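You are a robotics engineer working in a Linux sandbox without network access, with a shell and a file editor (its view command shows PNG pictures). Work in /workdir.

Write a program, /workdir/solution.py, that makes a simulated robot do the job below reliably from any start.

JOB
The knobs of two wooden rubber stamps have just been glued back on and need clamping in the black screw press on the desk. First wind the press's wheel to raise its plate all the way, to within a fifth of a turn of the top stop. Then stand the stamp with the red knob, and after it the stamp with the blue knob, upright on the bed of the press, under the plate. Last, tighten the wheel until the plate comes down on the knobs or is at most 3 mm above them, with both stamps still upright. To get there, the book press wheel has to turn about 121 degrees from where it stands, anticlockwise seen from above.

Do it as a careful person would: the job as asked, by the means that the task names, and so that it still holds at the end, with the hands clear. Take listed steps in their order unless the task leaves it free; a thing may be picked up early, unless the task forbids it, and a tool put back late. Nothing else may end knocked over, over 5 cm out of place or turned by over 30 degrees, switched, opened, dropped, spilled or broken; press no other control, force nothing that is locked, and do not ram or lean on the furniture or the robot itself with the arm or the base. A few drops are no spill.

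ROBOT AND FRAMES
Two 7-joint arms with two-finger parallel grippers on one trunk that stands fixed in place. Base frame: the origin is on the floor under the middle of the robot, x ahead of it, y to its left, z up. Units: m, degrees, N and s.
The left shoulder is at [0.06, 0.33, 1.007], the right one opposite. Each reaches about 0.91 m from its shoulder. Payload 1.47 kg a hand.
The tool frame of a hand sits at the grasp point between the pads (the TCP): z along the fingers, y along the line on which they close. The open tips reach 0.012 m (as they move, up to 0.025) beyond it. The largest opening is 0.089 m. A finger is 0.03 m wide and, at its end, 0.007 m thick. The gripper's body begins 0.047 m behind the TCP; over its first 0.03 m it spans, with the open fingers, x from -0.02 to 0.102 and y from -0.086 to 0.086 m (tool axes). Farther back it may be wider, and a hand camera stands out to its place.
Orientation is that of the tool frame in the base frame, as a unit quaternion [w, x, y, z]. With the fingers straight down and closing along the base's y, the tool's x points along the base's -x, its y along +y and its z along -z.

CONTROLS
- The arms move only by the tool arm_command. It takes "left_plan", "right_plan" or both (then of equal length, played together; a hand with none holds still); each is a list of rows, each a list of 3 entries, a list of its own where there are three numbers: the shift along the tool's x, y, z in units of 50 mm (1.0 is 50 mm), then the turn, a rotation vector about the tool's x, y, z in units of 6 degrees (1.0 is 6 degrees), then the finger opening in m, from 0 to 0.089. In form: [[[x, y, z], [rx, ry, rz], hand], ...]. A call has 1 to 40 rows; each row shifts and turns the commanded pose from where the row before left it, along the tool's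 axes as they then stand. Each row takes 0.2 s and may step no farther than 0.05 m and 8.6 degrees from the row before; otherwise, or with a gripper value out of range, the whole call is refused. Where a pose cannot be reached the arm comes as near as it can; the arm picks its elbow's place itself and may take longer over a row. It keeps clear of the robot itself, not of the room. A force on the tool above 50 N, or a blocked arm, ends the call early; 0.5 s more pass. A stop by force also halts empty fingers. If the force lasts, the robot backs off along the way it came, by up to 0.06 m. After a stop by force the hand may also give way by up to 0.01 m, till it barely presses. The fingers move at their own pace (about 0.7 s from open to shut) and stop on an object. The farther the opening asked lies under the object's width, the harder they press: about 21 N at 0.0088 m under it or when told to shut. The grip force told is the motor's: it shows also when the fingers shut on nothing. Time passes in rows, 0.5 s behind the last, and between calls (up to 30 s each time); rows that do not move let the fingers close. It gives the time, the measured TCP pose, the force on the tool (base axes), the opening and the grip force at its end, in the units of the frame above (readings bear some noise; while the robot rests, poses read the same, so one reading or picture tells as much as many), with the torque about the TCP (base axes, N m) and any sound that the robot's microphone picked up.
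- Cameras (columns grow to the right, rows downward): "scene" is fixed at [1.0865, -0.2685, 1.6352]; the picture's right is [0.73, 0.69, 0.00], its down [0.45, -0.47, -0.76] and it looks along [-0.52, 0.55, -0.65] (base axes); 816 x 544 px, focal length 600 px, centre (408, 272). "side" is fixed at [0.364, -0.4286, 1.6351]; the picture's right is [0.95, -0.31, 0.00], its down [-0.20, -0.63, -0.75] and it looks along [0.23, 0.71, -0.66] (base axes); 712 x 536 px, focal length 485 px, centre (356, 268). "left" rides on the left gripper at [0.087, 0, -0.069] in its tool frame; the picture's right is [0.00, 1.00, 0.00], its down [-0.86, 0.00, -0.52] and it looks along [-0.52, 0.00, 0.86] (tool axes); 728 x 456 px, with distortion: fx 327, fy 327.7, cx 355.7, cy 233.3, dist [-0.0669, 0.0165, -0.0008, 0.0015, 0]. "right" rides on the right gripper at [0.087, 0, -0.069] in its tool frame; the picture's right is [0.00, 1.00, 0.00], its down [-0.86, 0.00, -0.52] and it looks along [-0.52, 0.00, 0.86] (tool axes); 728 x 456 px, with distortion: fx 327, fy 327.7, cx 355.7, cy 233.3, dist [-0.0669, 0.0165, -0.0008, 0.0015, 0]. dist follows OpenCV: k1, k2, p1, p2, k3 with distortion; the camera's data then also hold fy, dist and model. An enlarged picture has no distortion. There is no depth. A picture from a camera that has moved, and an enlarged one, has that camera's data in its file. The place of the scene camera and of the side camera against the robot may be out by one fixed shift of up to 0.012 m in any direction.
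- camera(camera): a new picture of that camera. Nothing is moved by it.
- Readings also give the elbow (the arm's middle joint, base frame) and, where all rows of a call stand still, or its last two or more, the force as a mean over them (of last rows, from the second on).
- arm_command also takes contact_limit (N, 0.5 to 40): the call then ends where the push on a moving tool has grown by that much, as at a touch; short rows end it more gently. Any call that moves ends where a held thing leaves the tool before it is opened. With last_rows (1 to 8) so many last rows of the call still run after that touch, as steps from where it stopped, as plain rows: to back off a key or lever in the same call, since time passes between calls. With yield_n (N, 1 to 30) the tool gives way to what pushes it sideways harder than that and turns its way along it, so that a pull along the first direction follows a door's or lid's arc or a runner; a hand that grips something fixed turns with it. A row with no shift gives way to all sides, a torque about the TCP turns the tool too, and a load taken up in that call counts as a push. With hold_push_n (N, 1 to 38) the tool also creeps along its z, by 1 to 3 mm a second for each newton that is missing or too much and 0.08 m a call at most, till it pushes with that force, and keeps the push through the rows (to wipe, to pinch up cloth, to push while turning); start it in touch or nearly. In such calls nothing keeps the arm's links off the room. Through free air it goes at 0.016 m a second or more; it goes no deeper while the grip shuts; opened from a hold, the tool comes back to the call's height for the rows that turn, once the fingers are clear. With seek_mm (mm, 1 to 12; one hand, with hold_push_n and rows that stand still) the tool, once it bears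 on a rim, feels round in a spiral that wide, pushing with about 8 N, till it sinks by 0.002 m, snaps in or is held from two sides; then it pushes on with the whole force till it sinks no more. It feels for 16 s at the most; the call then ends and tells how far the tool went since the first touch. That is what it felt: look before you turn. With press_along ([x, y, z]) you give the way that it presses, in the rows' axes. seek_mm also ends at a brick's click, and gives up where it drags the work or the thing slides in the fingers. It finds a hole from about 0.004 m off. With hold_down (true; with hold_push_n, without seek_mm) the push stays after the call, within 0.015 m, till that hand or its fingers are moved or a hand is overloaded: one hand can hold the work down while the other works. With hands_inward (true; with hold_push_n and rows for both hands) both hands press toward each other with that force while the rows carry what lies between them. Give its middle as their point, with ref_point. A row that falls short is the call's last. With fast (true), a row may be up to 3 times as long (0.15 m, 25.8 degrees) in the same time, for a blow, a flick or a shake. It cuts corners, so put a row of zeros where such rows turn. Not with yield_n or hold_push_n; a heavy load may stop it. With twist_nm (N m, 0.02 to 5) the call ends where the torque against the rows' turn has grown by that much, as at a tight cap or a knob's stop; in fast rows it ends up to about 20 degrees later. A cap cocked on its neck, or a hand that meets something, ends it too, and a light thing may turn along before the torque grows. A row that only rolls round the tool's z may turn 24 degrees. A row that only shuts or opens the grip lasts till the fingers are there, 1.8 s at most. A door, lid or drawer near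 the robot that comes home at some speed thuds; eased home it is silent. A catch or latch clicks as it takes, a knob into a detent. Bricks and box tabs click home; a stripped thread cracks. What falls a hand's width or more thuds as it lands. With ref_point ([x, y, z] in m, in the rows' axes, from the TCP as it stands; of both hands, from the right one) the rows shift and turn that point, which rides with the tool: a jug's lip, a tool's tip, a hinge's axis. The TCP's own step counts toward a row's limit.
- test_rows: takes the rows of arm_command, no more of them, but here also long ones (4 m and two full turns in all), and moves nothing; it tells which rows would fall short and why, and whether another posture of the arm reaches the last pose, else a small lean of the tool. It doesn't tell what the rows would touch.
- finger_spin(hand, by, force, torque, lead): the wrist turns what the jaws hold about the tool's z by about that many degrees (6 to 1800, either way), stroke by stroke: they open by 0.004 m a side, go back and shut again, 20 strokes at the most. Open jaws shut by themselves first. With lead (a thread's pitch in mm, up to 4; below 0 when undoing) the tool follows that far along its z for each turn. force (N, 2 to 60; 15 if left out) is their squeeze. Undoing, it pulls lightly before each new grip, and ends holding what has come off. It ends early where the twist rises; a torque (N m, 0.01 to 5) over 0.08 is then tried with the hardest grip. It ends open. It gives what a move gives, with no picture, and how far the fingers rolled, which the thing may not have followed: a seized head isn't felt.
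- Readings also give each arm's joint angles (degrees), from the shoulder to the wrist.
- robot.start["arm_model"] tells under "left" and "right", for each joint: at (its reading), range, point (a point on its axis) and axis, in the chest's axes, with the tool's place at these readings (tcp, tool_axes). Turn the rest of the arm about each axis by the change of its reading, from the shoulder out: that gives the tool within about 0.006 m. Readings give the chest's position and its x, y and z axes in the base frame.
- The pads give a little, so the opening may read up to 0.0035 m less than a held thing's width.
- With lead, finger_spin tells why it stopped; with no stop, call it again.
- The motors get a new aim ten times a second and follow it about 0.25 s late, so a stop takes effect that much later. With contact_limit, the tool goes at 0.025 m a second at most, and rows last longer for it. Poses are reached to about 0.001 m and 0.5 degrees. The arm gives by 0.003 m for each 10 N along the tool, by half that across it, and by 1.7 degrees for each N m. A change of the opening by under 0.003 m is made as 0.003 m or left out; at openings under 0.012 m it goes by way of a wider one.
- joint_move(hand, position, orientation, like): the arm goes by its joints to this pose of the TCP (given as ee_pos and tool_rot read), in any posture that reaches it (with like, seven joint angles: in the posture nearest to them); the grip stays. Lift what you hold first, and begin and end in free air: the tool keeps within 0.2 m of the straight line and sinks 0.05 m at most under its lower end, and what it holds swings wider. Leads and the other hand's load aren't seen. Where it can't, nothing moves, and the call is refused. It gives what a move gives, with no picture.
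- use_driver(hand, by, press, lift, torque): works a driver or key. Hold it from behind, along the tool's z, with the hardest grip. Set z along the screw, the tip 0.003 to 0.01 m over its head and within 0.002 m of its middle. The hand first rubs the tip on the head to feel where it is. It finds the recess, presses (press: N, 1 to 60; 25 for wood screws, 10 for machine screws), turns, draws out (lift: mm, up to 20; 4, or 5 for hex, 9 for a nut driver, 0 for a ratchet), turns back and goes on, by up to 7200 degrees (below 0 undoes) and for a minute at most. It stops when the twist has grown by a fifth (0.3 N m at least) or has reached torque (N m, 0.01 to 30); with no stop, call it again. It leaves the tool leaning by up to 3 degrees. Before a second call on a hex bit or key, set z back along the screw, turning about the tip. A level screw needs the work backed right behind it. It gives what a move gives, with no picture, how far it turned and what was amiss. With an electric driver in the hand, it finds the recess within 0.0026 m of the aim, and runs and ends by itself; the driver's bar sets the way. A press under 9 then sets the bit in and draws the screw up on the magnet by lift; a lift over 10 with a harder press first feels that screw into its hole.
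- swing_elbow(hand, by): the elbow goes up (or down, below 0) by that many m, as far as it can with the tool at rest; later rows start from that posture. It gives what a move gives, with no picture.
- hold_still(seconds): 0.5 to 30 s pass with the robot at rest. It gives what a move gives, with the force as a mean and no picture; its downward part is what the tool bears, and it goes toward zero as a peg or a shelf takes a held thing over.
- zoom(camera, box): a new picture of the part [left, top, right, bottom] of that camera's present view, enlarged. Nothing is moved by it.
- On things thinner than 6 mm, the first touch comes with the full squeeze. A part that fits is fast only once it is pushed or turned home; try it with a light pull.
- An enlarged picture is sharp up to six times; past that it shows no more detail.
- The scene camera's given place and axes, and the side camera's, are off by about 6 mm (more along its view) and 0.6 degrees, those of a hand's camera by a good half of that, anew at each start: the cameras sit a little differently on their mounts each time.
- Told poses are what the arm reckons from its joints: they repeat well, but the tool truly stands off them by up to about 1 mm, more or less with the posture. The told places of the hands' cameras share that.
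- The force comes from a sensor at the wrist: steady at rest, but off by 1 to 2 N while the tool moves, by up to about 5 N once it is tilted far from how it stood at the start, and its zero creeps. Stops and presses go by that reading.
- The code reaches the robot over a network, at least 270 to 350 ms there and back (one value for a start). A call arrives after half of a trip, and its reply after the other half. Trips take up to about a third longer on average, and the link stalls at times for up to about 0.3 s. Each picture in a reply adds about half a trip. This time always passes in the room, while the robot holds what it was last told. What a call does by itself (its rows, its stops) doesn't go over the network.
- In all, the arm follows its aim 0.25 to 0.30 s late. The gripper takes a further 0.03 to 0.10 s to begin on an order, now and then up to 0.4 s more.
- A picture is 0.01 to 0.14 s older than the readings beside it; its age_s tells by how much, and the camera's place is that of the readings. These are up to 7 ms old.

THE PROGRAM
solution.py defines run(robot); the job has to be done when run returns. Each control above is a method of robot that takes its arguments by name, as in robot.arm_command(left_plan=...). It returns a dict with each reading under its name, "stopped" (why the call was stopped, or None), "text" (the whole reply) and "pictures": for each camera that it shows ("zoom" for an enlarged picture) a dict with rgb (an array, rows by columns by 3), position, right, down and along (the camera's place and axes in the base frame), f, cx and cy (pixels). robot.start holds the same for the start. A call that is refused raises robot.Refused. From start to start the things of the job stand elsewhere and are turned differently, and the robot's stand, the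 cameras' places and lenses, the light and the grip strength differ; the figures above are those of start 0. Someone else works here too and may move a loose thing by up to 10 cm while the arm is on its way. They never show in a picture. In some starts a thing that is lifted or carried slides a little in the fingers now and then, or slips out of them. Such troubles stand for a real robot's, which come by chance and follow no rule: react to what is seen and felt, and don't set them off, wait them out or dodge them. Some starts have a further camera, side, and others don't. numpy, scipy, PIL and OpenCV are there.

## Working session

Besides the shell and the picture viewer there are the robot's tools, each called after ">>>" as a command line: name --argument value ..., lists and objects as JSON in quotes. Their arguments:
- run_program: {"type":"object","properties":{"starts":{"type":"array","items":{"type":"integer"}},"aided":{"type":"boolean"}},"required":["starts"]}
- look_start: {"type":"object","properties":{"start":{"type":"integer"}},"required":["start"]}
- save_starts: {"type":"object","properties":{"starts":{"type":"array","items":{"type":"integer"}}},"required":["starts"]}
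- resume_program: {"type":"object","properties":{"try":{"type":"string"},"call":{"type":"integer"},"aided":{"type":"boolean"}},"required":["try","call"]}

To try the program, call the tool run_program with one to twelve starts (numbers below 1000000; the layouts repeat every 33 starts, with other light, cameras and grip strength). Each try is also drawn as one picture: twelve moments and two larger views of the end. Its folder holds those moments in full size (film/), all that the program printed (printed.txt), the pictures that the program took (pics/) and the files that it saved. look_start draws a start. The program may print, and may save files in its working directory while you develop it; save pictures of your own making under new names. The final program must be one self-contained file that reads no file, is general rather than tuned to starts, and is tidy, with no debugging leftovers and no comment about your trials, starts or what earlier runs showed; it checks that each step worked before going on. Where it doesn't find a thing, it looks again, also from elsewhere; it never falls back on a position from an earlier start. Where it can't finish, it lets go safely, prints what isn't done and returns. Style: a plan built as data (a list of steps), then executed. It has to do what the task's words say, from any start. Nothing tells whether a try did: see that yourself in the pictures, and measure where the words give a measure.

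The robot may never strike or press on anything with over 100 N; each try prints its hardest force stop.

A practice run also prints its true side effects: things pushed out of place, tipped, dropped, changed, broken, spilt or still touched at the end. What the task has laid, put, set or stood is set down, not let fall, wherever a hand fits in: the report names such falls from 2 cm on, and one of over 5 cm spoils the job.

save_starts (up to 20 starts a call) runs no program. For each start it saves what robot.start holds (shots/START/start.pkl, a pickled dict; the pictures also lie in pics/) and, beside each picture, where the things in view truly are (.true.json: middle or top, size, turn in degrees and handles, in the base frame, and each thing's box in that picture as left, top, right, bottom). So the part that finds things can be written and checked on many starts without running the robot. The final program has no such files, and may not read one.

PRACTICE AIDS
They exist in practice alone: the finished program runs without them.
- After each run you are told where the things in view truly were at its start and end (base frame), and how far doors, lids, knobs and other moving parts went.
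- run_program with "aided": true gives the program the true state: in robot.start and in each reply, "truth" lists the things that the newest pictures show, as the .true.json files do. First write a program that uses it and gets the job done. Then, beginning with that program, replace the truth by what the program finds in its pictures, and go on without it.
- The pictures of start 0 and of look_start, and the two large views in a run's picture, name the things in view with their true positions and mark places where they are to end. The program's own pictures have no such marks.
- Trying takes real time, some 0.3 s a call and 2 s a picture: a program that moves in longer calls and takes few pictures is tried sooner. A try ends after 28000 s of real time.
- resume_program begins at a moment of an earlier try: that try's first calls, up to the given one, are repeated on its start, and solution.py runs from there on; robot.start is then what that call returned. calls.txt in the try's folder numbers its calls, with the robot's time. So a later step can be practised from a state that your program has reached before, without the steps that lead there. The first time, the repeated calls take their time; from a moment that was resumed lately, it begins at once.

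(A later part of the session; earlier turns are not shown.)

```bash
cd /workdir && cat parts/e_job.py
```

```text
# ---------------------------------------------------------------- the job

class Job:
    """What is known of the desk, and the steps that PLAN names."""

    def __init__(self, robot):
        self.robot = robot
        self.hands = [Hand(robot, "left"), Hand(robot, "right")]    # later the one nearer the press first
        self.rng = np.random.default_rng(0)
        self.press = None
        self.stamps = {"red": None, "blue": None}
        self.unseen = set(self.stamps)      # those whose place is only a guess
        self.push_limit = 14.0

    # Getting about.

    def room(self, hand, but=None, more=()):
        """What hand has to keep clear of; but names the crank or a stamp that it is to touch."""
        solids = self.press.solids(crank=but != "crank") + list(more)
        for colour, stamp in self.stamps.items():
            if colour != but and stamp is not None:
                solids += stamp.solids(self.press)
        return Room(self.press, solids, hand.arm, self.hands[hand is self.hands[0]])

    def best_way(self, hand, room, ways, path_of, count):
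        """The best of some random ways and postures, as (way, first posture); None if none will do."""
        for batch in (count, 3 * count):
            way, dislike = ways(batch)
            first = path_of(way)[0]
            q = hand.arm.postures(first[0].mean(0), batch, self.rng)
            q[::5] = hand.joints
            q, miss = hand.arm.solve(q, first, 30)
            reached = (miss < 0.001) & (hand.arm.slack(q) > 8) & (hand.arm.ease(q) > 0)
            fine = np.flatnonzero(reached & np.isfinite(dislike))
            if len(fine):
                cost = room.rate(q[fine], path_of(pick(way, fine))) + dislike[fine]
                cost += np.linalg.norm(q[fine] - hand.joints, axis=1) / 120
                if np.isfinite(cost.min()):
                    best = fine[np.argmin(cost)]
                    return pick(way, [best]), q[best]
        return None

    def can_follow(self, hand, room, path):
        """Whether the arm can go on along path from the posture that it has now."""
        here = hand.aim[0][None], hand.aim[1][None], hand.opening, None
        return np.isfinite(room.rate(hand.joints[None], [here, *path], strict=False)[0])

    def travel(self, hand, goal):
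        """Bring the empty hand to the posture goal, well above anything that may stand on the desk."""
        room = self.room(hand, more=[DESK_AIR])
        for _ in range(5):
            route = room.route(hand.joints, goal, hand.opening, self.rng)
            if route is not None and (all(hand.swing(q) for q in route) or hand.is_at(goal)):
                return
        raise NoWay("no free way was found for the arm")

    def park(self, hand):
        """Fold the arm high and near its shoulder, a little outward."""
        goal = np.array([15 * np.sign(hand.arm.shoulder[1]), -30, 0, 75, 0, 105, np.clip(hand.joints[6], -150, 150)])
        if np.abs(goal - hand.joints).max() > 5:
            self.travel(hand, goal)

    def glide(self, hand, poses, step=0.02):
        """Follow poses, slowly and ready to stop if the hand comes close to the press; False if it was stopped."""
        balls = hand_balls(max(hand.opening, HOLDING))
        course = [pose for leg in zip([hand.aim, *poses], poses) for pose in between(*leg, 0.01, 4)]
        middles = self.press.local(np.array([p + balls[:, :3] @ r.T for p, r in course]))
        close = (distance_to(self.press.solids(), middles) - balls[:, 3]).min() < 0.012
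        return hand.follow(poses, step=step, turn=4, **({"contact_limit": 10} if close else {}))

    def withdraw(self, hand):
        """Draw a low hand out from under the plate, if it is there, look at what it leaves, and raise it."""
        if self.press.local(hand.aim[0])[2] < PLATE_UNDER:
            p, r = hand.aim
            tips = p + 0.02 * r[:, 2]
            if self.press.roofs(tips):
                p = p + self.press.way_out(tips, r)
                self.glide(hand, [(p, r)])
            if hand.opening > NARROW:
                self.note_stamps(hand.picture())
            for back in (0.0, 0.05, 0.1):
                if self.glide(hand, [(p - back * r[:, 2], r), (p + 0.08 * UP - (back + 0.03) * r[:, 2], r)]):
                    return hand.grip(max(hand.opening, AJAR))
            raise Trouble("the hand doesn't come free")

    def let_go(self):
        """Set down what a hand holds, open it and take it off the press."""
        self.unseen = set(self.stamps)
        for hand in self.hands if self.press else []:
            try:
                height = self.press.local(hand.pose[0])[2]
                if height < WHEEL_Z:
                    if hand.load is not None:
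                        self.set_down(hand)
                    self.withdraw(hand)
                elif height < CRANK_TOP + 0.02:
                    hand.grip(AJAR)
                    hand.move([over_crank(hand.aim)])
            except (Trouble, self.robot.Refused) as why:
                print(f"The {hand.side} hand could not be taken away: {why}.")

    # Looking.

    def view(self, target, distance, elevation):
        """A picture of target (press frame) by the first hand; None if that can't get there."""
        hand, press = self.hands[0], self.press
        self.park(self.hands[1])
        found = self.best_way(hand, self.room(hand, more=[DESK_AIR]),
                              lambda n: ways_to_look(press, self.rng, n, press.world(target), distance, elevation),
                              lambda way: [(way["tcp"], way["tool"], WIDE, None)], 300)
        if found is None:
            return None
        self.travel(hand, found[1])
        hand.grip(WIDE)
        return hand.picture()

    def note_stamps(self, picture):
        """Note the stamps that a picture shows; gives their colours.

        A mere glimpse neither proves a fall nor moves a stamp that has been seen; it only casts doubt.
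        """
        found = set()
        for colour, earlier in self.stamps.items():
            stamp = find_stamp(self.press, picture, colour)
            if stamp is None:
                continue
            stood = earlier is None or earlier.upright
            if stamp.sightings[0].is_glimpse(stamp) and (colour not in self.unseen or (stood and not stamp.upright)):
                if earlier is not None and not stamp.is_like(earlier):
                    self.unseen.add(colour)
                continue
            plain = earlier is None or (stood and stamp.upright)
            self.stamps[colour] = stamp if plain else fit_together(self.press, earlier, stamp)
            found.add(colour)
        self.unseen -= found
        return found

    def shows(self, colour, view):
        picture = self.view(*view)
        return picture is not None and colour in self.note_stamps(picture)

    def look_closely(self, colour):
        """Look steeply down on a stamp, where nothing roofs it; only so is a fallen one sure to be told."""
        for _ in range(3):
            middle = self.stamps[colour].at(0.04)
            if self.press.roofs(middle) or not self.shows(colour, (self.press.local(middle), 0.22, 75)):
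                break
            if np.linalg.norm(self.stamps[colour].at(0.04) - middle) < 0.04:
                break

    def search(self, colour):
        """Look for an unseen stamp where it was last, then under the plate, all over the desk and from afar."""
        if colour in self.unseen and self.stamps[colour] is not None:
            self.look_closely(colour)
        for view in SEARCH_VIEWS:
            if colour in self.unseen and self.shows(colour, view):
                self.look_closely(colour)
        if colour in self.unseen:
            self.park_both()
            if not any(colour in self.note_stamps(picture) for picture in self.fixed_pictures()):
                raise Hopeless(f"the {colour} stamp is not to be seen")

    def find_stamps(self):
        """Look afresh at each stamp, since it may have been moved."""
        for colour in self.stamps:
            self.unseen.add(colour)
            self.search(colour)

    def fixed_pictures(self):
        return [Picture(self.robot.camera(camera=name)["pictures"][name])
                for name in FIXED_CAMERAS if name in self.robot.start["pictures"]]

    def overviews(self):
        """Sets of pictures of the room: those of the start, then new ones from raised hands."""
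        pictures = self.robot.start["pictures"]
        near = [Picture(pictures[hand.side], hand) for hand in self.hands]
        yield near, [Picture(data) for name, data in pictures.items() if name in FIXED_CAMERAS]
        for outward in (10, 45):
            for hand in self.hands:
                hand.swing(np.array([outward * np.sign(hand.arm.shoulder[1]), -30, 0, 75, 0, 55, 0]))
            yield [hand.picture() for hand in self.hands], self.fixed_pictures()

    def find_press(self):
        for near, fixed in self.overviews():
            guesses = [fit_press(press, near + fixed, 0.015) for press in search_press(near + fixed)]
            press, match = max(guesses, key=lambda guess: guess[1])
            if match > 0.2:
                self.press = fit_press(press, near, 0.004)[0]
                self.hands.sort(key=lambda hand: np.linalg.norm(hand.arm.shoulder - press.origin))
                for picture in fixed + near:
                    self.note_stamps(picture)
                return
        raise Hopeless("the press is not to be seen")

    def measure_press(self):
        """Fit the press to two close pictures, and find the crank in them."""
        pictures = [self.view(target, distance, elevation) for target, distance, elevation in PRESS_VIEWS]
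        pictures = [picture for picture in pictures if picture is not None]
        if not pictures:
            raise Trouble("the press is out of reach")
        self.press, match = fit_press(fit_press(self.press, pictures, 0.008)[0], pictures, 0.003)
        angle, clearness = find_crank(self.press, pictures, np.arange(0.0, 360, 1))
        if match < 0.02 or clearness < 0.3:
            raise Trouble("the press and its crank don't show where they should")
        self.press.turn_to(angle)
        for picture in pictures:
            self.note_stamps(picture)

    def feel_desk(self):
        """Touch the desk lightly for its true height; what the camera was out by is kept as its shift."""
        hand, press = self.hands[0], self.press
        sighted = hand.pose[1]
        for _ in range(4):
            found = self.best_way(hand, self.room(hand), partial(ways_to_touch, press, self.rng),
                                  lambda way: [(way["tcp"] - z * UP, way["tool"], WIDE, None) for z in (0, 0.095)], 400)
            if found is None:
                break
            self.travel(hand, found[1])
            self.note_stamps(hand.picture())
            over, tool = hand.aim
            if not self.can_follow(hand, self.room(hand), [(over[None] - 0.095 * UP, tool[None], WIDE, None)]):
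                continue
            touched = (hand.shift(-0.092 * UP, contact_limit=4)
                       and not hand.shift(-0.036 * UP, step=0.002, contact_limit=3))
            level = hand.pose[0][2] - np.abs(hand.pose[1][2]) @ [TIP_HALF_WIDTH, 0, TIP_AHEAD]
            hand.move([(over, tool)])
            if touched:
                error = (level - press.origin[2]) * UP
                press.origin += error
                hand.camera_shift += sighted.T @ error
                return
        raise Trouble("the desk could not be felt")

    # The wheel.

    def sight_crank(self, hand, within):
        """Correct the crank's angle from a close picture."""
        angle, clearness = find_crank(self.press, [hand.picture()], self.press.crank + np.arange(-within, within, 0.25))
        if clearness < 0.3:
            raise Trouble("the crank doesn't show where it should")
        self.press.turn_to(angle)

    def take_crank(self, turn):
        """Bring the open fingers round the crank, in a posture that is good for as much of turn as can be."""
        hand, press = self.hands[0], self.press
        self.park(self.hands[1])
        stroke = np.sign(turn) * STROKE
        for reach in (turn, turn / 2, stroke):
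            found = self.best_way(hand, self.room(hand, "crank"), lambda n: ways_to_wind(self.rng, n),
                                  lambda way: winding_path(press, hand.arm.shoulder, reach, way), 400)
            if found is not None:
                break
        else:
            raise Trouble("the crank is out of reach")
        way, posture = found
        self.travel(hand, posture)
        hand.grip(WIDE)
        self.sight_crank(hand, 15)
        first = stroke_poses(press, hand.arm.shoulder, press.crank, stroke, pick(way, 0))[0]
        hand.move([over_crank(first)], AJAR)
        hand.move([first], contact_limit=8)
        return way

    def stroke(self, turn, way, gently):
        """Grip the crank, turn it and let it go; False if something stopped it."""
        hand, press = self.hands[0], self.press
        start, way = press.crank, pick(way, 0)
        hand.move(stroke_poses(press, hand.arm.shoulder, start, turn, way)[:1])
        unloaded = hand.force
        hand.grip(SHUT)
        if not CRANK_WIDTH[0] < hand.width < CRANK_WIDTH[1]:
            raise Trouble("the crank is not between the fingers")
        # A pull towards or away from the screw tells how far off the wheel's middle was taken to be.
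        outward = heading(press.yaw + start)
        press.origin += GIVE * ((hand.force - unloaded) @ outward) * outward
        went = hand.follow(stroke_poses(press, hand.arm.shoulder, start, turn, way),
                           step=0.002 if gently else 0.03, contact_limit=self.push_limit)
        if went:
            push = abs((hand.force - unloaded) @ heading(press.yaw + start + turn + 90))
            self.push_limit = min(1.2 * max(push, 4.0) + 7, HARDEST_PUSH)
        press.turn_to(bearing(press.local(hand.pose[0] + CRANK_AHEAD * hand.pose[1][:, 2])))
        hand.grip(AJAR)
        self.sight_crank(hand, 6)
        return went

    def wind(self, drop, overrun):
        """Turn the wheel until it stops, which it should when the plate is drop below the top stop."""
        hand, press = self.hands[0], self.press
        sense, way, stalls = np.sign(press.drop - drop), None, 0

        def to_go():
            return sense * (press.drop - drop) / PITCH * 360

        for _ in range(60):
            near_end, before = to_go() < 22, to_go()
            turn = sense * (STROKE if near_end else min(STROKE, before - 12))
            if way is not None:
                path = winding_path(press, hand.arm.shoulder, turn, way)[1:]
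                if not self.can_follow(hand, self.room(hand, "crank"), path):
                    hand.move([over_crank(hand.aim)])
                    way = None
            if way is None:
                way = self.take_crank(sense * (max(before, 0) + STROKE))
            went = self.stroke(turn, way, near_end)
            stalls = 0 if went else 1 + stalls * (before - to_go() < 4)
            if stalls and to_go() < 10 or stalls > 1 and to_go() < 40:
                hand.move([over_crank(hand.aim)])
                return
            if to_go() < -overrun:
                raise Trouble("the wheel meets no stop")
            if stalls > 1 and self.push_limit == HARDEST_PUSH:
                raise Trouble("the wheel stands fast too early")
            if stalls and to_go() >= 40:
                self.push_limit = min(self.push_limit + 5, HARDEST_PUSH)
        raise Trouble("the wheel doesn't get on")

    def raise_plate(self):
        if self.press.drop != 0:
            self.wind(0.0, overrun=1440)
            self.press.drop = 0.0

    def tighten(self):
        self.wind(PLATE_UNDER - BED_TOP - STAMP_HEIGHT, overrun=45)

    # The stamps.

    def choices(self, colour, hand, aside):
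        """The kinds of way to try for a stamp: into the press if a low way leads there, else to a better place."""
        press, stamp, other = self.press, self.stamps[colour], self.stamps[OTHER[colour]]
        into_press = partial(partial, ways_into_press, press, self.rng, stamp, other)
        over_desk = partial(partial, ways_over_desk, press, self.rng, stamp, other, hand.arm.shoulder)
        if not stamp.upright:
            return [over_desk(aim) for aim in ("right", "right", "turn", "free")]
        if aside:
            return [over_desk("aside")]
        last = [into_press([0.06, 0.1]), over_desk("stage")]
        before_press = abs(press.local(stamp.foot)[1]) < PLATE[1]
        return [into_press([0.01]), into_press([0.036]), *(last if before_press else last[::-1])]

    def plan_carry(self, wanted):
        """Colour, hand, way and first posture of the next carry; the other stamp goes aside if it is in the way."""
        other = self.stamps[OTHER[wanted]]
        in_the_way = (other is not None and not self.press.under_plate(other)
                      and np.linalg.norm(other.at(0.04) - self.stamps[wanted].at(0.04)) < 0.15)
        for colour in (wanted, OTHER[wanted])[:1 + in_the_way]:
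            stamp = self.stamps[colour]
            for hand, idle in (self.hands, self.hands[::-1]):
                self.park(idle)
                for ways in self.choices(colour, hand, aside=colour != wanted):
                    found = self.best_way(hand, self.room(hand, colour), ways,
                                          lambda way: list(carrying_path(self.press, stamp, way).values()), 2500)
                    if found is not None:
                        return colour, hand, *found
        raise Trouble(f"the {wanted} stamp is out of reach")

    def still_there(self, hand, colour):
        """Look at a stamp again from close by; unless it is about where it was, it has to be looked for."""
        before = self.stamps[colour]
        self.unseen.add(colour)
        self.note_stamps(hand.picture())
        if not self.stamps[colour].is_like(before):
            self.unseen.add(colour)
        return colour not in self.unseen

    def take_stamp(self, hand, colour, way):
        """Close the fingers on the knob; gives the poses of the whole path, or None if it has to be planned anew."""
        hand.grip(WIDE)
        by_block = abs(way["hold"][0, 1]) > 0.01       # then a finger hides the knob from close by
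        for index, name in ((1, "near"), (2, "grip")):
            if not ((by_block and name == "grip") or self.still_there(hand, colour)):
                return None
            path = carrying_path(self.press, self.stamps[colour], way)
            poses = {key: (p[0], r[0]) for key, (p, r, _, _) in path.items()}
            if not (self.can_follow(hand, self.room(hand, colour), list(path.values())[index:])
                    and hand.follow([poses[name]], path[name][2], contact_limit=6)):
                return None
        self.unseen.add(colour)
        hand.grip(SHUT)
        if STAMP_WIDTH[0] < hand.width < STAMP_WIDTH[1]:
            (p, r), stamp = hand.pose, self.stamps[colour]
            hand.load = Stamp((stamp.foot - p) @ r, stamp.axis @ r)
            return poses
        hand.grip(path["grip"][2])
        return None

    def carry(self, hand, colour, poses):
        """Bring the held stamp over its spot; one that hangs upright goes no farther once it has slid."""
        gripped = knob_level(hand, colour)

        def slid():
            return abs(knob_level(hand, colour) - gripped) > 0.004

        if not self.glide(hand, [poses["lift"], poses["free"]], step=0.012) or (self.stamps[colour].upright and slid()):
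            return
        if not self.glide(hand, [poses["via"], poses["there"], poses["door"]]) or slid():
            return
        if not hand.follow([poses["inside"]], contact_limit=5) and hand.holds():
            far_in = np.linalg.norm(hand.pose[0] - poses["inside"][0]) < 0.02
            hand.follow([between(hand.aim, poses["door"], 0.002, 9)[0] if far_in else poses["door"]])

    def set_down(self, hand):
        """Lower a held stamp until it touches, and let it go; gives where it should be."""
        (p, r), load = hand.pose, hand.load
        stamp = Stamp(p + r @ load.foot, r @ load.axis)
        height = stamp.world(BLOCK)[:, 2].min() - self.press.origin[2] - BED_TOP * self.press.on_bed(stamp.foot)
        if hand.holds():
            if height < 0.008 or hand.shift((0.005 - height) * UP, step=0.004, contact_limit=6):
                hand.shift(-0.016 * UP, step=0.002, contact_limit=3)
            hand.grip(AJAR)
        else:
            self.unseen = set(self.stamps)      # it may have fallen against the other one
        hand.load = None
        return Stamp(stamp.foot - height * UP, stamp.axis)

    def stand_stamp(self, wanted):
        for _ in range(15):
            for colour in (wanted, OTHER[wanted]):
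                self.search(colour)
            if self.press.under_plate(self.stamps[wanted]):
                return
            colour, hand, way, posture = self.plan_carry(wanted)
            self.travel(hand, posture)
            poses = self.take_stamp(hand, colour, way)
            if poses is not None:
                self.carry(hand, colour, poses)
                self.stamps[colour] = self.set_down(hand)
            self.withdraw(hand)
        raise Hopeless(f"the {wanted} stamp doesn't get there")

    def check_stamps(self):
        self.unseen = set(self.stamps)
        for colour in self.stamps:
            self.search(colour)
            if not self.press.under_plate(self.stamps[colour]):
                raise Trouble(f"the {colour} stamp doesn't stand under the plate")

    def park_both(self):
        for hand in self.hands:
            self.park(hand)


# What is done, by which step with which arguments, and the step to go back to if it fails.
PLAN = [
    ("find the press", Job.find_press, (), 0),
    ("measure the press and its crank", Job.measure_press, (), 1),
    ("feel the height of the desk", Job.feel_desk, (), 1),
    ("wind the plate up to its top stop", Job.raise_plate, (), 1),
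    ("find both stamps", Job.find_stamps, (), 4),
    ("stand the red stamp under the plate", Job.stand_stamp, ("red",), 5),
    ("stand the blue stamp under the plate", Job.stand_stamp, ("blue",), 6),
    ("see that both stand there", Job.check_stamps, (), 5),
    ("bring the plate down on the knobs", Job.tighten, (), 1),
    ("see that both still stand there", Job.check_stamps, (), 3),
    ("take the hands away", Job.park_both, (), 10),
]
SETBACKS = 8


def run(robot):
    job, index, setbacks = Job(robot), 0, 0
    while index < len(PLAN):
        words, step, arguments, back_to = PLAN[index]
        try:
            step(job, *arguments)
            index += 1
        except (Trouble, robot.Refused) as why:
            print(f"Could not {words}: {why}.")
            job.let_go()
            setbacks += 1
            if isinstance(why, Hopeless) or setbacks > SETBACKS:
                print("Not done: " + "; ".join(step[0] for step in PLAN[index:]) + ".")
                return
            index = index if isinstance(why, NoWay) else back_to
    print("Done: both stamps stand under the plate, which is down on their knobs.")
```

```bash
cd /workdir && cat parts/a_head.py parts/b_sight.py
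```

```text
"""Clamp two rubber stamps in a screw press.

The press is found by fitting its outline to the pictures, the stamps by the
outline of their coloured knobs.  Every move is first played through on a
model of the arm.  PLAN, at the end, lists the steps.

Units are m, degrees and N.  The press frame has its origin on the desk under
the screw, x towards the back of the press and z up.
"""
from functools import cache, partial

import cv2
import numpy as np
from scipy import optimize
from scipy.sparse import csgraph
from scipy.spatial.transform import Rotation

UP = np.array([0.0, 0.0, 1.0])

DESK_Z = 0.76                   # where the search begins

# The press.
BED = (0.13, 0.19)              # half depth, half width
BED_TOP = 0.026
PLATE = (0.12, 0.14)
PLATE_UNDER = 0.126             # at the top stop
PLATE_THICK = 0.014
PITCH = 0.025                   # travel of the plate in one turn
WHEEL_RADIUS = 0.11
WHEEL_Z = 0.291
CRANK_GRIP_Z = 0.342
CRANK_TOP = 0.362
RAISE_TURN = 121.0              # anticlockwise, as the job says

# Kept clear, whatever stands there: behind the press, beside the desk, and the rest of the desk.
SURROUNDINGS = [(0.72, 0, 0.5, 2, 0, 0, 2), (0, 1.5, 2, 1, 0, 0, 0.55),
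                (0.3, -1.53, 0.48, 1, 0, 0, 0.15), (0.3, -0.6, 0.28, 0.38, 0, 0, 0.12)]
DESK_AIR = (0, 0, 0.3, 1, 0, 0, 0.085)      # where a stamp may stand unseen
DOORSTEP = -0.18                # x of a stamp that is just clear of the bed

FIXED_CAMERAS = ("scene", "side")

# Views for a hand's camera: target in the press frame, distance, elevation.
PRESS_VIEWS = [((0, 0, 0.15), 0.42, 42), ((-0.03, -0.03, 0.15), 0.45, 72)]
SEARCH_VIEWS = [((-0.07, 0, 0.07), 0.27, 24), ((-0.2, -0.15, 0), 0.35, 65), ((-0.15, -0.42, 0), 0.35, 65),
                ((-0.2, 0.12, 0), 0.35, 65), ((-0.05, 0, 0.07), 0.3, 20)]

# A stamp: height over its foot and radius, up the knob.
KNOB = np.array([[0.021, 0.0078], [0.032, 0.0069], [0.043, 0.006], [0.061, 0.0138], [0.075, 0.012], [0.079, 0.003]])
BULB_Z, BULB_RADIUS = KNOB[3]
STAMP_HEIGHT = 0.08
BLOCK_RADIUS = 0.034
BLOCK_TOP = 0.021
KNOB_GRIP_Z, LYING_GRIP_Z = 0.052, 0.059
LYING_Z = 0.015                 # of its axis, when it has fallen over
OTHER = {"red": "blue", "blue": "red"}

# The hand.
WIDE, AJAR, NARROW, HOLDING, SHUT = 0.089, 0.056, 0.046, 0.028, 0.0
STAMP_WIDTH, CRANK_WIDTH = (0.018, 0.032), (0.016, 0.03)    # openings that tell of a good grip
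KNOB_AHEAD, CRANK_AHEAD = 0.011, 0.003                      # how far beyond the TCP they are held
TIP_AHEAD, TIP_HALF_WIDTH = 0.0137, 0.011                   # of the wide open fingers
CAMERA_AT, CAMERA_DIP = np.array([0.087, 0, -0.069]), 31.2
GIVE = 0.00015                  # of the arm, for each newton
HARDEST_PUSH = 36.0             # on the crank
STROKE = 35.0                   # the wheel's turn between two grips


class Trouble(Exception):
    """A step did not work."""


class NoWay(Trouble):
    """The empty hand did not get to where a step wanted it; nothing is harmed."""


class Hopeless(Trouble):
    """A step did not work in any of the ways that were tried."""


# ---------------------------------------------------------------- geometry

def unit(v):
    return v / np.linalg.norm(v, axis=-1, keepdims=True)


def wrap(angle):
    return (angle + 180.0) % 360.0 - 180.0


def heading(angle):
    """Level unit vector(s) in the direction of angle."""
    a = np.radians(angle)
    return np.stack([np.cos(a), np.sin(a), np.zeros_like(a)], -1)


def bearing(v):
    return np.degrees(np.arctan2(v[..., 1], v[..., 0]))


def yawed(angle):
    """Rotation(s) about the vertical."""
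    x = heading(angle)
    return np.stack([x, heading(angle + 90.0), np.broadcast_to(UP, x.shape)], -1)


def tool_axes(azimuth, dip):
    """Fingers along azimuth and dip below level, closing level, camera on top."""
    azimuth, dip = np.broadcast_arrays(azimuth, dip)
    ahead, d = heading(azimuth), np.radians(dip)[..., None]
    z = np.cos(d) * ahead - np.sin(d) * UP
    x = np.sin(d) * ahead + np.cos(d) * UP
    return np.stack([x, np.cross(z, x), z], -1)


def turn_between(a, b):
    """Rotation vector(s) in a's axes, in radians, from a to b."""
    return Rotation.from_matrix(np.swapaxes(a, -1, -2) @ b).as_rotvec()


def between(start, end, step, turn):
    """The poses that lead from start to end in even steps."""
    (p0, r0), (p1, r1) = start, end
    spin = turn_between(r0, r1)
    need = max(np.linalg.norm(p1 - p0, axis=-1).max() / step,
               np.degrees(np.linalg.norm(spin, axis=-1).max()) / turn)
    n = max(1, int(np.ceil(need)))
    return [(p0 + (p1 - p0) * k / n, r0 @ Rotation.from_rotvec(spin * k / n).as_matrix())
            for k in range(1, n + 1)]


class Press:
    """Where the press stands, and how its wheel and plate stand."""

    def __init__(self, origin, yaw, drop=RAISE_TURN / 360.0 * PITCH, crank=None):
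        self.origin, self.yaw = np.array(origin, float), float(yaw)
        self.drop = drop        # of the plate below the top stop
        self.crank = crank      # its direction from the screw, in the press frame

    def world(self, points):
        return self.origin + np.asarray(points, float) @ yawed(self.yaw).T

    def local(self, points):
        return (points - self.origin) @ yawed(self.yaw)

    def crank_at(self, angle, z=CRANK_GRIP_Z):
        return self.world(WHEEL_RADIUS * heading(angle) + z * UP)

    def turn_to(self, angle):
        """Note that the crank has come to angle by less than half a turn."""
        if self.crank is not None:
            self.drop -= wrap(angle - self.crank) / 360 * PITCH
        self.crank = angle

    def on_bed(self, point):
        return bool(np.all(np.abs(self.local(point)[:2]) < BED))

    def roofs(self, points):
        """Whether the plate is in the way of a hand that comes down to these points."""
        return np.all(np.abs(self.local(points)[..., :2]) < np.array(PLATE) + 0.02, -1)

    def under_plate(self, stamp):
        return stamp.upright and bool(np.all(np.abs(self.local(stamp.foot)[:2]) < np.array(PLATE) - 0.028))

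    def way_out(self, points, tool):
        """The level shift, against the way that the fingers point, that brings points clear of the bed."""
        ahead, local = unit(tool[..., 2] * (1 - UP)), self.local(points)
        inside = np.maximum(local[..., 0] - DOORSTEP, 0) * (np.abs(local[..., 1]) < BED[1])
        return -(inside / np.maximum(ahead @ heading(self.yaw), 0.5))[..., None] * ahead

    def solids(self, crank=True):
        """Upright prisms: x, y, half depth, half width, corner radius, bottom, top."""
        under = PLATE_UNDER - self.drop
        solids = [(0, 0, *BED, 0, 0, BED_TOP),
                  (0, 0, *PLATE, 0, under, under + PLATE_THICK),
                  (0, 0, 0, 0.165, 0.027, 0, 0.23),
                  (0, 0, 0, 0, WHEEL_RADIUS + 0.01, WHEEL_Z - 0.01, WHEEL_Z + 0.012)]
        if crank and self.crank is None:
            solids.append((0, 0, 0, 0, WHEEL_RADIUS + 0.015, WHEEL_Z, CRANK_TOP))
        elif crank:
            solids.append((*WHEEL_RADIUS * heading(self.crank)[:2], 0, 0, 0.015, WHEEL_Z, CRANK_TOP))
        return solids


class Stamp:
    """A stamp's place: the middle of its foot, its axis from foot to knob, and the sightings that told them."""

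    def __init__(self, foot, axis=UP, sightings=()):
        self.foot, self.axis = np.array(foot, float), unit(np.array(axis, float))
        self.sightings = list(sightings)

    def at(self, height):
        return self.foot + height * self.axis

    def world(self, points):
        side = unit(np.cross(self.axis, [1.0, 0, 0] if self.upright else UP))
        return self.foot + points @ [side, np.cross(self.axis, side), self.axis]

    @property
    def upright(self):
        return self.axis[2] > 0.9

    def is_like(self, other):
        near = np.linalg.norm(self.at(BULB_Z) - other.at(BULB_Z)) < 0.02
        return near and self.axis @ other.axis > 0.94 and self.upright == other.upright

    def solids(self, press):
        x, y, z = press.local(self.foot)
        if self.upright:
            return [(x, y, 0, 0, BLOCK_RADIUS, 0, z + BLOCK_TOP), (x, y, 0, 0, 0.015, 0, z + STAMP_HEIGHT)]
        parts = [(press.local(self.at(height)), radius) for height, radius in ((0.01, 0.034), (0.06, 0.02))]
        return [(p[0], p[1], 0, 0, radius, 0, p[2] + 0.018) for p, radius in parts]


def distance_to(solids, points):
    """Distance of points (press frame) from the nearest prism or the desk."""
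    nearest = points[..., 2].copy()
    for x, y, depth, width, radius, bottom, top in solids:
        dx, dy = np.abs(points[..., 0] - x) - depth, np.abs(points[..., 1] - y) - width
        side = np.hypot(np.maximum(dx, 0), np.maximum(dy, 0)) - radius
        rise = np.maximum(bottom - points[..., 2], points[..., 2] - top)
        np.minimum(nearest, np.hypot(np.maximum(side, 0), np.maximum(rise, 0)), out=nearest)
    return nearest


# ---------------------------------------------------------------- seeing

SPHERE = unit(np.array([(x, y, z) for x in (-1, 0, 1) for y in (-1, 0, 1) for z in (-1, 0, 1) if x or y or z], float))


def box(x, y, z):
    return np.array([(a, b, c) for a in x for b in y for c in z], float)


def tubes(line, radius):
    return [np.vstack([a + radius * SPHERE, b + radius * SPHERE]) for a, b in zip(line, line[1:])]


def lathe(profile):
    """A convex body of revolution from (height, radius) pairs."""
    return np.vstack([radius * heading(np.arange(0.0, 360, 30)) + z * UP for z, radius in profile])


KNOB_PARTS = [lathe(KNOB[:3]), lathe(KNOB[2:])]
BLOCK = box((-0.03, 0.03), (-LYING_Z, LYING_Z), (0, BLOCK_TOP))


def plate_part(press):
    under = PLATE_UNDER - press.drop
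    return press.world(box((-PLATE[0], PLATE[0]), (-PLATE[1], PLATE[1]), (under, under + PLATE_THICK)))


def black_parts(press):
    """The black parts of the press, each as the corners of a convex body."""
    half = np.array([(0, 0.165, 0.03), (0, 0.165, 0.158), (0, 0.152, 0.19), (0, 0.12, 0.203)])
    parts = [box((-BED[0] + 0.001, BED[0] - 0.001), (-BED[1] + 0.001, BED[1] - 0.001), (0.001, BED_TOP - 0.001)),
             lathe([(0.177, 0.027), (0.235, 0.027)])]
    parts += tubes(np.vstack([half, half[::-1] * [1, -1, 1]]), 0.016)
    parts += tubes(WHEEL_RADIUS * heading((press.crank or 0) + np.linspace(0, 360, 17)) + WHEEL_Z * UP, 0.0075)
    return [press.world(part) for part in parts] + [plate_part(press)]


def maximise(score, guess, steps, calls):
    simplex = np.vstack([np.zeros(len(steps)), np.eye(len(steps))])
    found = optimize.minimize(lambda x: -score(guess + x * steps), simplex[0], method="Nelder-Mead",
                              options={"initial_simplex": simplex, "maxfev": calls, "xatol": 0.02, "fatol": 1e9})
    return guess + found.x * steps, -found.fun


class Picture:
    """A picture without distortion, and its camera.  A hand's own fingers count as unseen."""

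    def __init__(self, data, hand=None):
        self.eye = np.array(data["position"], float)
        self.axes = Rotation.from_matrix([data["right"], data["down"], data["along"]]).as_matrix()
        self.lens = np.array([[data["f"], 0, data["cx"]], [0, data.get("fy", data["f"]), data["cy"]], [0, 0, 1.0]])
        rgb = cv2.undistort(np.ascontiguousarray(data["rgb"]), self.lens, np.array(data.get("dist", [0.0] * 5)))
        self.logs = np.log(cv2.GaussianBlur(rgb.astype(np.float32), (0, 0), 0.8) + 8)
        self.seen = np.ones(rgb.shape[:2], np.float32)
        if hand is not None:
            self.eye += hand.pose[1] @ hand.camera_shift
            y = hand.width / 2
            finger = np.vstack([box((-0.017, 0.017), (y, y + 0.01), (0.024 - 0.1 * y,)),
                                box((-0.017, 0.017), (y, y + 0.02), (-0.02,)),
                                box((-0.017, 0.017), (y, y + 0.06), (-0.05,))])
            self.seen -= self.cover([hand.pose[0] + finger * [1, side, 1] @ hand.pose[1].T for side in (1, -1)])

    def project(self, points):
        seen = (points - self.eye) @ (self.lens @ self.axes).T
        return np.where(seen[..., 2:] > 0.005, seen[..., :2] / np.maximum(seen[..., 2:], 0.005), -1e4)

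    def on_level(self, pixel, z):
        """Where the ray through a pixel comes down to the height z."""
        ray = np.linalg.solve(self.lens @ self.axes, [*pixel, 1.0])
        return self.eye + ray * (z - self.eye[2]) / min(ray[2], -1e-6)

    def sample(self, image, points):
        """The image's values where the points show; zero outside it."""
        pixels = self.project(points).astype(np.float32)
        rows = pixels.reshape(len(pixels), -1, 2)
        return cv2.remap(image, rows, None, cv2.INTER_LINEAR).reshape(pixels.shape[:-1] + image.shape[2:])

    def cover(self, parts):
        """The share of each pixel that some convex bodies cover."""
        mask = np.zeros(self.seen.shape, np.uint8)
        for part in parts:
            pixels = self.project(part)
            if np.abs(pixels).max() < 1e4:
                cv2.fillConvexPoly(mask, cv2.convexHull(np.rint(16 * pixels).astype(np.int32)), 1, cv2.LINE_8, 4)
        return mask

    def darkness(self):
        """From 1 for black to -1 for bright, against the picture's own brightness."""
        red = self.logs[..., 0]
        return np.clip((np.median(red) - 0.45 - red) / 0.25, -1, 1) * self.seen

    def darker(self, reach):
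        """From 1 to -1: how much darker each pixel is than those within reach pixels of it."""
        bright = np.exp(self.logs[..., 0])
        around = cv2.GaussianBlur(bright, (0, 0), reach)
        return np.tanh(5 * (around - bright) / around) * self.seen

    def painted(self, colour):
        """Which pixels have the colour of that knob, even where it mirrors the desk, and which have it in full."""
        red, green, blue = np.moveaxis(self.logs, 2, 0)
        purple = red + blue - 2 * green      # about the same for wood, black and white
        purple -= np.median(purple) + 4 * np.exp(-green)
        if colour == "red":
            return (purple > 0.14) & (red - blue > 0.4), (purple > 0.3) & (red - blue > 0.7)
        return ((purple > 0.14) | (red - blue < -0.25)) & (red - blue < 0.5), (purple > 0.14) & (red - blue < -0.1)


def search_press(pictures):
    """The likeliest places of the press: black, with brighter ground all round it."""
    rim = heading(np.arange(0.0, 360, 22.5))
    edge = np.array([(x, y, 0) for x in np.linspace(-1, 1, 5) for y in np.linspace(-1, 1, 7) if 1 in (abs(x), abs(y))])
    black = np.vstack([edge * [BED[0] - 0.02, BED[1] - 0.02, 0] + BED_TOP * UP,
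                       edge * [PLATE[0] - 0.02, PLATE[1] - 0.02, 0] + PLATE_UNDER * UP,
                       WHEEL_RADIUS * rim + WHEEL_Z * UP])
    ground = np.vstack([edge * [BED[0] + 0.03, BED[1] + 0.03, 0], (WHEEL_RADIUS + 0.03) * rim + WHEEL_Z * UP])
    places = box(np.arange(0, 1.25, 0.025), np.arange(-1.25, 1.25, 0.025), (DESK_Z,))
    places = places[np.abs(np.hypot(*places.T[:2]) - 0.85) < 0.4]
    views = [(picture, cv2.GaussianBlur(picture.darkness(), (0, 0), 3)) for picture in pictures]
    yaws = bearing(places) + np.arange(-80, 81, 10)[:, None]
    scores = np.zeros(yaws.shape)
    for row, yaw in zip(scores, yaws):
        inside, outside = (places[:, None] + points @ yawed(yaw).transpose(0, 2, 1) for points in (black, ground))
        for picture, dark in views:
            row += np.minimum(picture.sample(dark, inside).mean(1), 0.5 - picture.sample(dark, outside).mean(1))
    best = np.argmax(scores.max(0))
    return [Press(places[best], yaws[np.argmax(scores[:, best]), best] + turn) for turn in (0, -40, 40)]


def fit_press(press, pictures, step):
    """Move the press until its black parts cover the dark of the pictures; also gives how well they do."""
    views = [(picture, picture.darker(1000 * step) + 10 * step * picture.darkness()) for picture in pictures]
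    weights = [1 / max(int(picture.cover(black_parts(press)).sum()), 5000) for picture in pictures]

    def moved(x):
        return Press(x[:3], x[3], press.drop, press.crank)

    def score(x):
        parts = black_parts(moved(x))
        return np.dot(weights, [cv2.sumElems(dark * picture.cover(parts))[0] for picture, dark in views]) / len(views)

    x, match = maximise(score, np.array([*press.origin, press.yaw]), step * np.array([1, 1, 0.5, 250]), 200)
    return moved(x), match


def find_crank(press, pictures, angles):
    """The angle at which a brown crank stands out best from what lies behind it, and how well."""
    radii = WHEEL_RADIUS + np.linspace(-0.006, 0.006, 7)
    feet = press.world((radii[:, None, None] * heading(angles)).reshape(-1, 3))
    round_head = np.arange(0.0, 360, 30)
    z = np.r_[np.full(12, 0.349), 0.315, 0.315, 0.327, 0.327, 0.338, 0.338]
    radius = np.r_[np.full(12, 0.012), 0.009, 0.009, 0.0102, 0.0102, 0.0113, 0.0113][:, None]
    across, upward, _ = heading(np.r_[round_head, [0, 180] * 3]).T
    middles = feet[:, None] + z[:, None] * UP
    along = np.tile(np.linspace(0.04, 0.095, 6), 4)[:, None]
    spokes = press.world(along * heading(angles[:, None] + np.repeat([0, 90, 180, 270], 6)) + WHEEL_Z * UP)
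    score = np.zeros(len(angles))
    for picture in pictures:
        ray = unit(middles - picture.eye)
        side = unit(np.cross(ray, UP))
        outward = across[:, None] * side + upward[:, None] * np.cross(side, ray)
        gap = 0.001 + 2 * np.linalg.norm(press.origin + WHEEL_Z * UP - picture.eye) / picture.lens[0, 0]
        inner, outer = (picture.sample(picture.logs, middles + (radius + s) * outward) for s in (-gap, gap))
        red, green, blue = np.moveaxis(inner, 2, 0)
        brown = np.clip((red - green - 0.15) / 0.2, 0, 1) * np.clip((red - green - 0.6 * (green - blue)) / 0.15, 0, 1)
        contrast = np.tanh(np.linalg.norm(outer - inner, axis=2) / 0.4)
        score += (brown * contrast).mean(1).reshape(len(radii), -1).max(0)
        reach = 0.01 * picture.lens[0, 0] / np.linalg.norm(press.origin + WHEEL_Z * UP - picture.eye)
        score += 0.5 * picture.sample(picture.darker(reach), spokes).mean(1)
    return angles[np.argmax(score)], score.max() / len(pictures)


class Sighting:
    """The patch that a knob covers in a picture, and the part of that picture in which it can show."""

    def __init__(self, picture, patch, seen):
        self.picture, self.patch, self.seen = picture, patch, seen
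        self.area = cv2.countNonZero(patch)

    def is_glimpse(self, stamp):
        """Whether the knob shows only in part, or at so flat an angle that its distance is in doubt."""
        cut_off = (self.patch > cv2.erode(self.seen, None, iterations=2, borderValue=0)).any()
        return cut_off or unit(self.picture.eye - stamp.foot)[2] < 0.35

    def overlap(self, stamp):
        knob = self.picture.cover([stamp.world(part) for part in KNOB_PARTS])
        if (self.picture.eye - stamp.at(BLOCK_TOP)) @ stamp.axis < 0:
            knob &= 1 - self.picture.cover([stamp.world(BLOCK)])
        both, shown = cv2.countNonZero(knob & self.patch), cv2.countNonZero(knob & self.seen)
        return both / (self.area + shown - both)

    def match(self, stamp):
        """The overlap, less what speaks against a stamp that is partly hidden or lies aslant."""
        hidden = 1 - self.picture.sample(self.seen, stamp.world(np.vstack(KNOB_PARTS))).mean()
        return self.overlap(stamp) - (0.25 * hidden if stamp.upright else hidden + 0.15 * abs(stamp.axis[2]))


def find_stamp(press, picture, colour):
    """The stamp, upright or fallen, whose knob best fits a patch of that colour on the desk; else None."""
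    paint, full = picture.painted(colour)
    seen = (picture.seen > picture.cover([plate_part(press)])).astype(np.uint8)
    _, labels, stats, middles = cv2.connectedComponentsWithStats(paint.astype(np.uint8))
    best, best_match = None, 0.6
    for label in np.flatnonzero(stats[1:, cv2.CC_STAT_AREA] >= 40) + 1:
        sighting = Sighting(picture, (labels == label) & seen, seen)
        near = np.array([picture.on_level(middles[label], press.origin[2] + z) for z in (0.015, 0.05, 0.085)])
        x, y, _ = press.local(near).T
        size = sighting.area * (np.linalg.norm(near - picture.eye, axis=1) / picture.lens[0, 0]) ** 2
        likely = (-0.36 < x) & (x < 0.15) & (-0.66 < y) & (y < 0.33) & (0.0002 < size) & (size < 0.0025)
        whole = sighting.area > 0.6 * stats[label, cv2.CC_STAT_AREA]
        if likely.any() and whole and full[sighting.patch > 0].mean() > 0.25:
            for stamp, fit in stamp_fits(press, picture, middles[label], sighting.match):
                if fit > best_match:
                    best, best_match = Stamp(stamp.foot, stamp.axis, [sighting]), fit
    return best


def stamp_fits(press, picture, pixel, match):
    """For each way that a stamp can rest, the best fit near a pixel and its match."""
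    fits = []
    bonus = 0.25 * np.linalg.norm(picture.on_level(pixel, press.origin[2]) - picture.eye)
    for level in press.origin[2] + np.array([0, BED_TOP]):
        guess = picture.on_level(pixel, level + 0.055)[:2]
        x, fit = maximise(lambda x: match(Stamp([*x, level])), guess, np.array([0.005, 0.005]), 60)
        if press.on_bed(np.array([*x, level])) == (level > press.origin[2]):
            fits.append((Stamp([*x, level]), fit + bonus))
    if max((fit for _, fit in fits), default=0) > 0.88:
        return fits
    for level in press.origin[2] + BULB_RADIUS + np.array([0, BED_TOP]):
        def fallen(x, z=level):
            axis = tool_axes(x[2], np.clip(x[3], -25, 25))[:, 2]
            return Stamp([*x[:2], z] - BULB_Z * axis, axis)

        middle = picture.on_level(pixel, level)
        starts = [np.array([*(middle + 0.008 * heading(a))[:2], a, 0]) for a in np.arange(0.0, 360, 30)]
        guess = max(starts, key=lambda x: match(fallen(x)))
        x, fit = maximise(lambda x: match(fallen(x)), guess, np.array([0.004, 0.004, 15, 10]), 150)
        if press.on_bed(fallen(x).at(BULB_Z)) == (level > press.origin[2] + BED_TOP):
            fits.append((fallen(x), fit))
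    return fits


def fit_together(press, earlier, latest):
    """The stamp, resting in whatever way, that fits the close sightings of two finds; latest if none does."""
    sightings = [sighting for sighting in earlier.sightings[-2:] + latest.sightings
                 if np.linalg.norm(sighting.picture.eye - latest.foot) < 0.45]
    if len(sightings) < 2 or np.linalg.norm(earlier.at(BULB_Z) - latest.at(BULB_Z)) > 0.06:
        return latest

    def posed(guess, x):
        axis = unit(guess.world(np.array([*x[3:], 1.0])) - guess.foot)
        return Stamp(guess.at(BULB_Z) + x[:3] - BULB_Z * axis, axis, sightings)

    def score(stamp):
        gap = distance_to(press.solids(), press.local(stamp.world(np.vstack([BLOCK, *KNOB_PARTS])))).min()
        return np.mean([sighting.overlap(stamp) for sighting in sightings]) - (gap / 0.025) ** 2

    def improved(guess):
        steps = np.array([0.005, 0.005, 0.005, 0.25, 0.25])
        return posed(guess, maximise(lambda x: score(posed(guess, x)), np.zeros(5), steps, 150)[0])

    best = improved(max(map(improved, (earlier, latest)), key=score))
    return best if sightings[-1].overlap(best) > sightings[-1].overlap(latest) - 0.1 and score(best) > 0.7 else latest


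def knob_level(hand, colour):
    """How high the top of a held knob shows between the fingers, in about m; zero if it doesn't show."""
    picture = hand.picture()
    rows, _ = np.nonzero(picture.painted(colour)[1] & picture.cover([hand.pose[0] + 0.035 * SPHERE]))
    return 0.16 * (len(picture.seen) - np.percentile(rows, 3)) / picture.lens[1, 1] if len(rows) > 200 else 0.0
```

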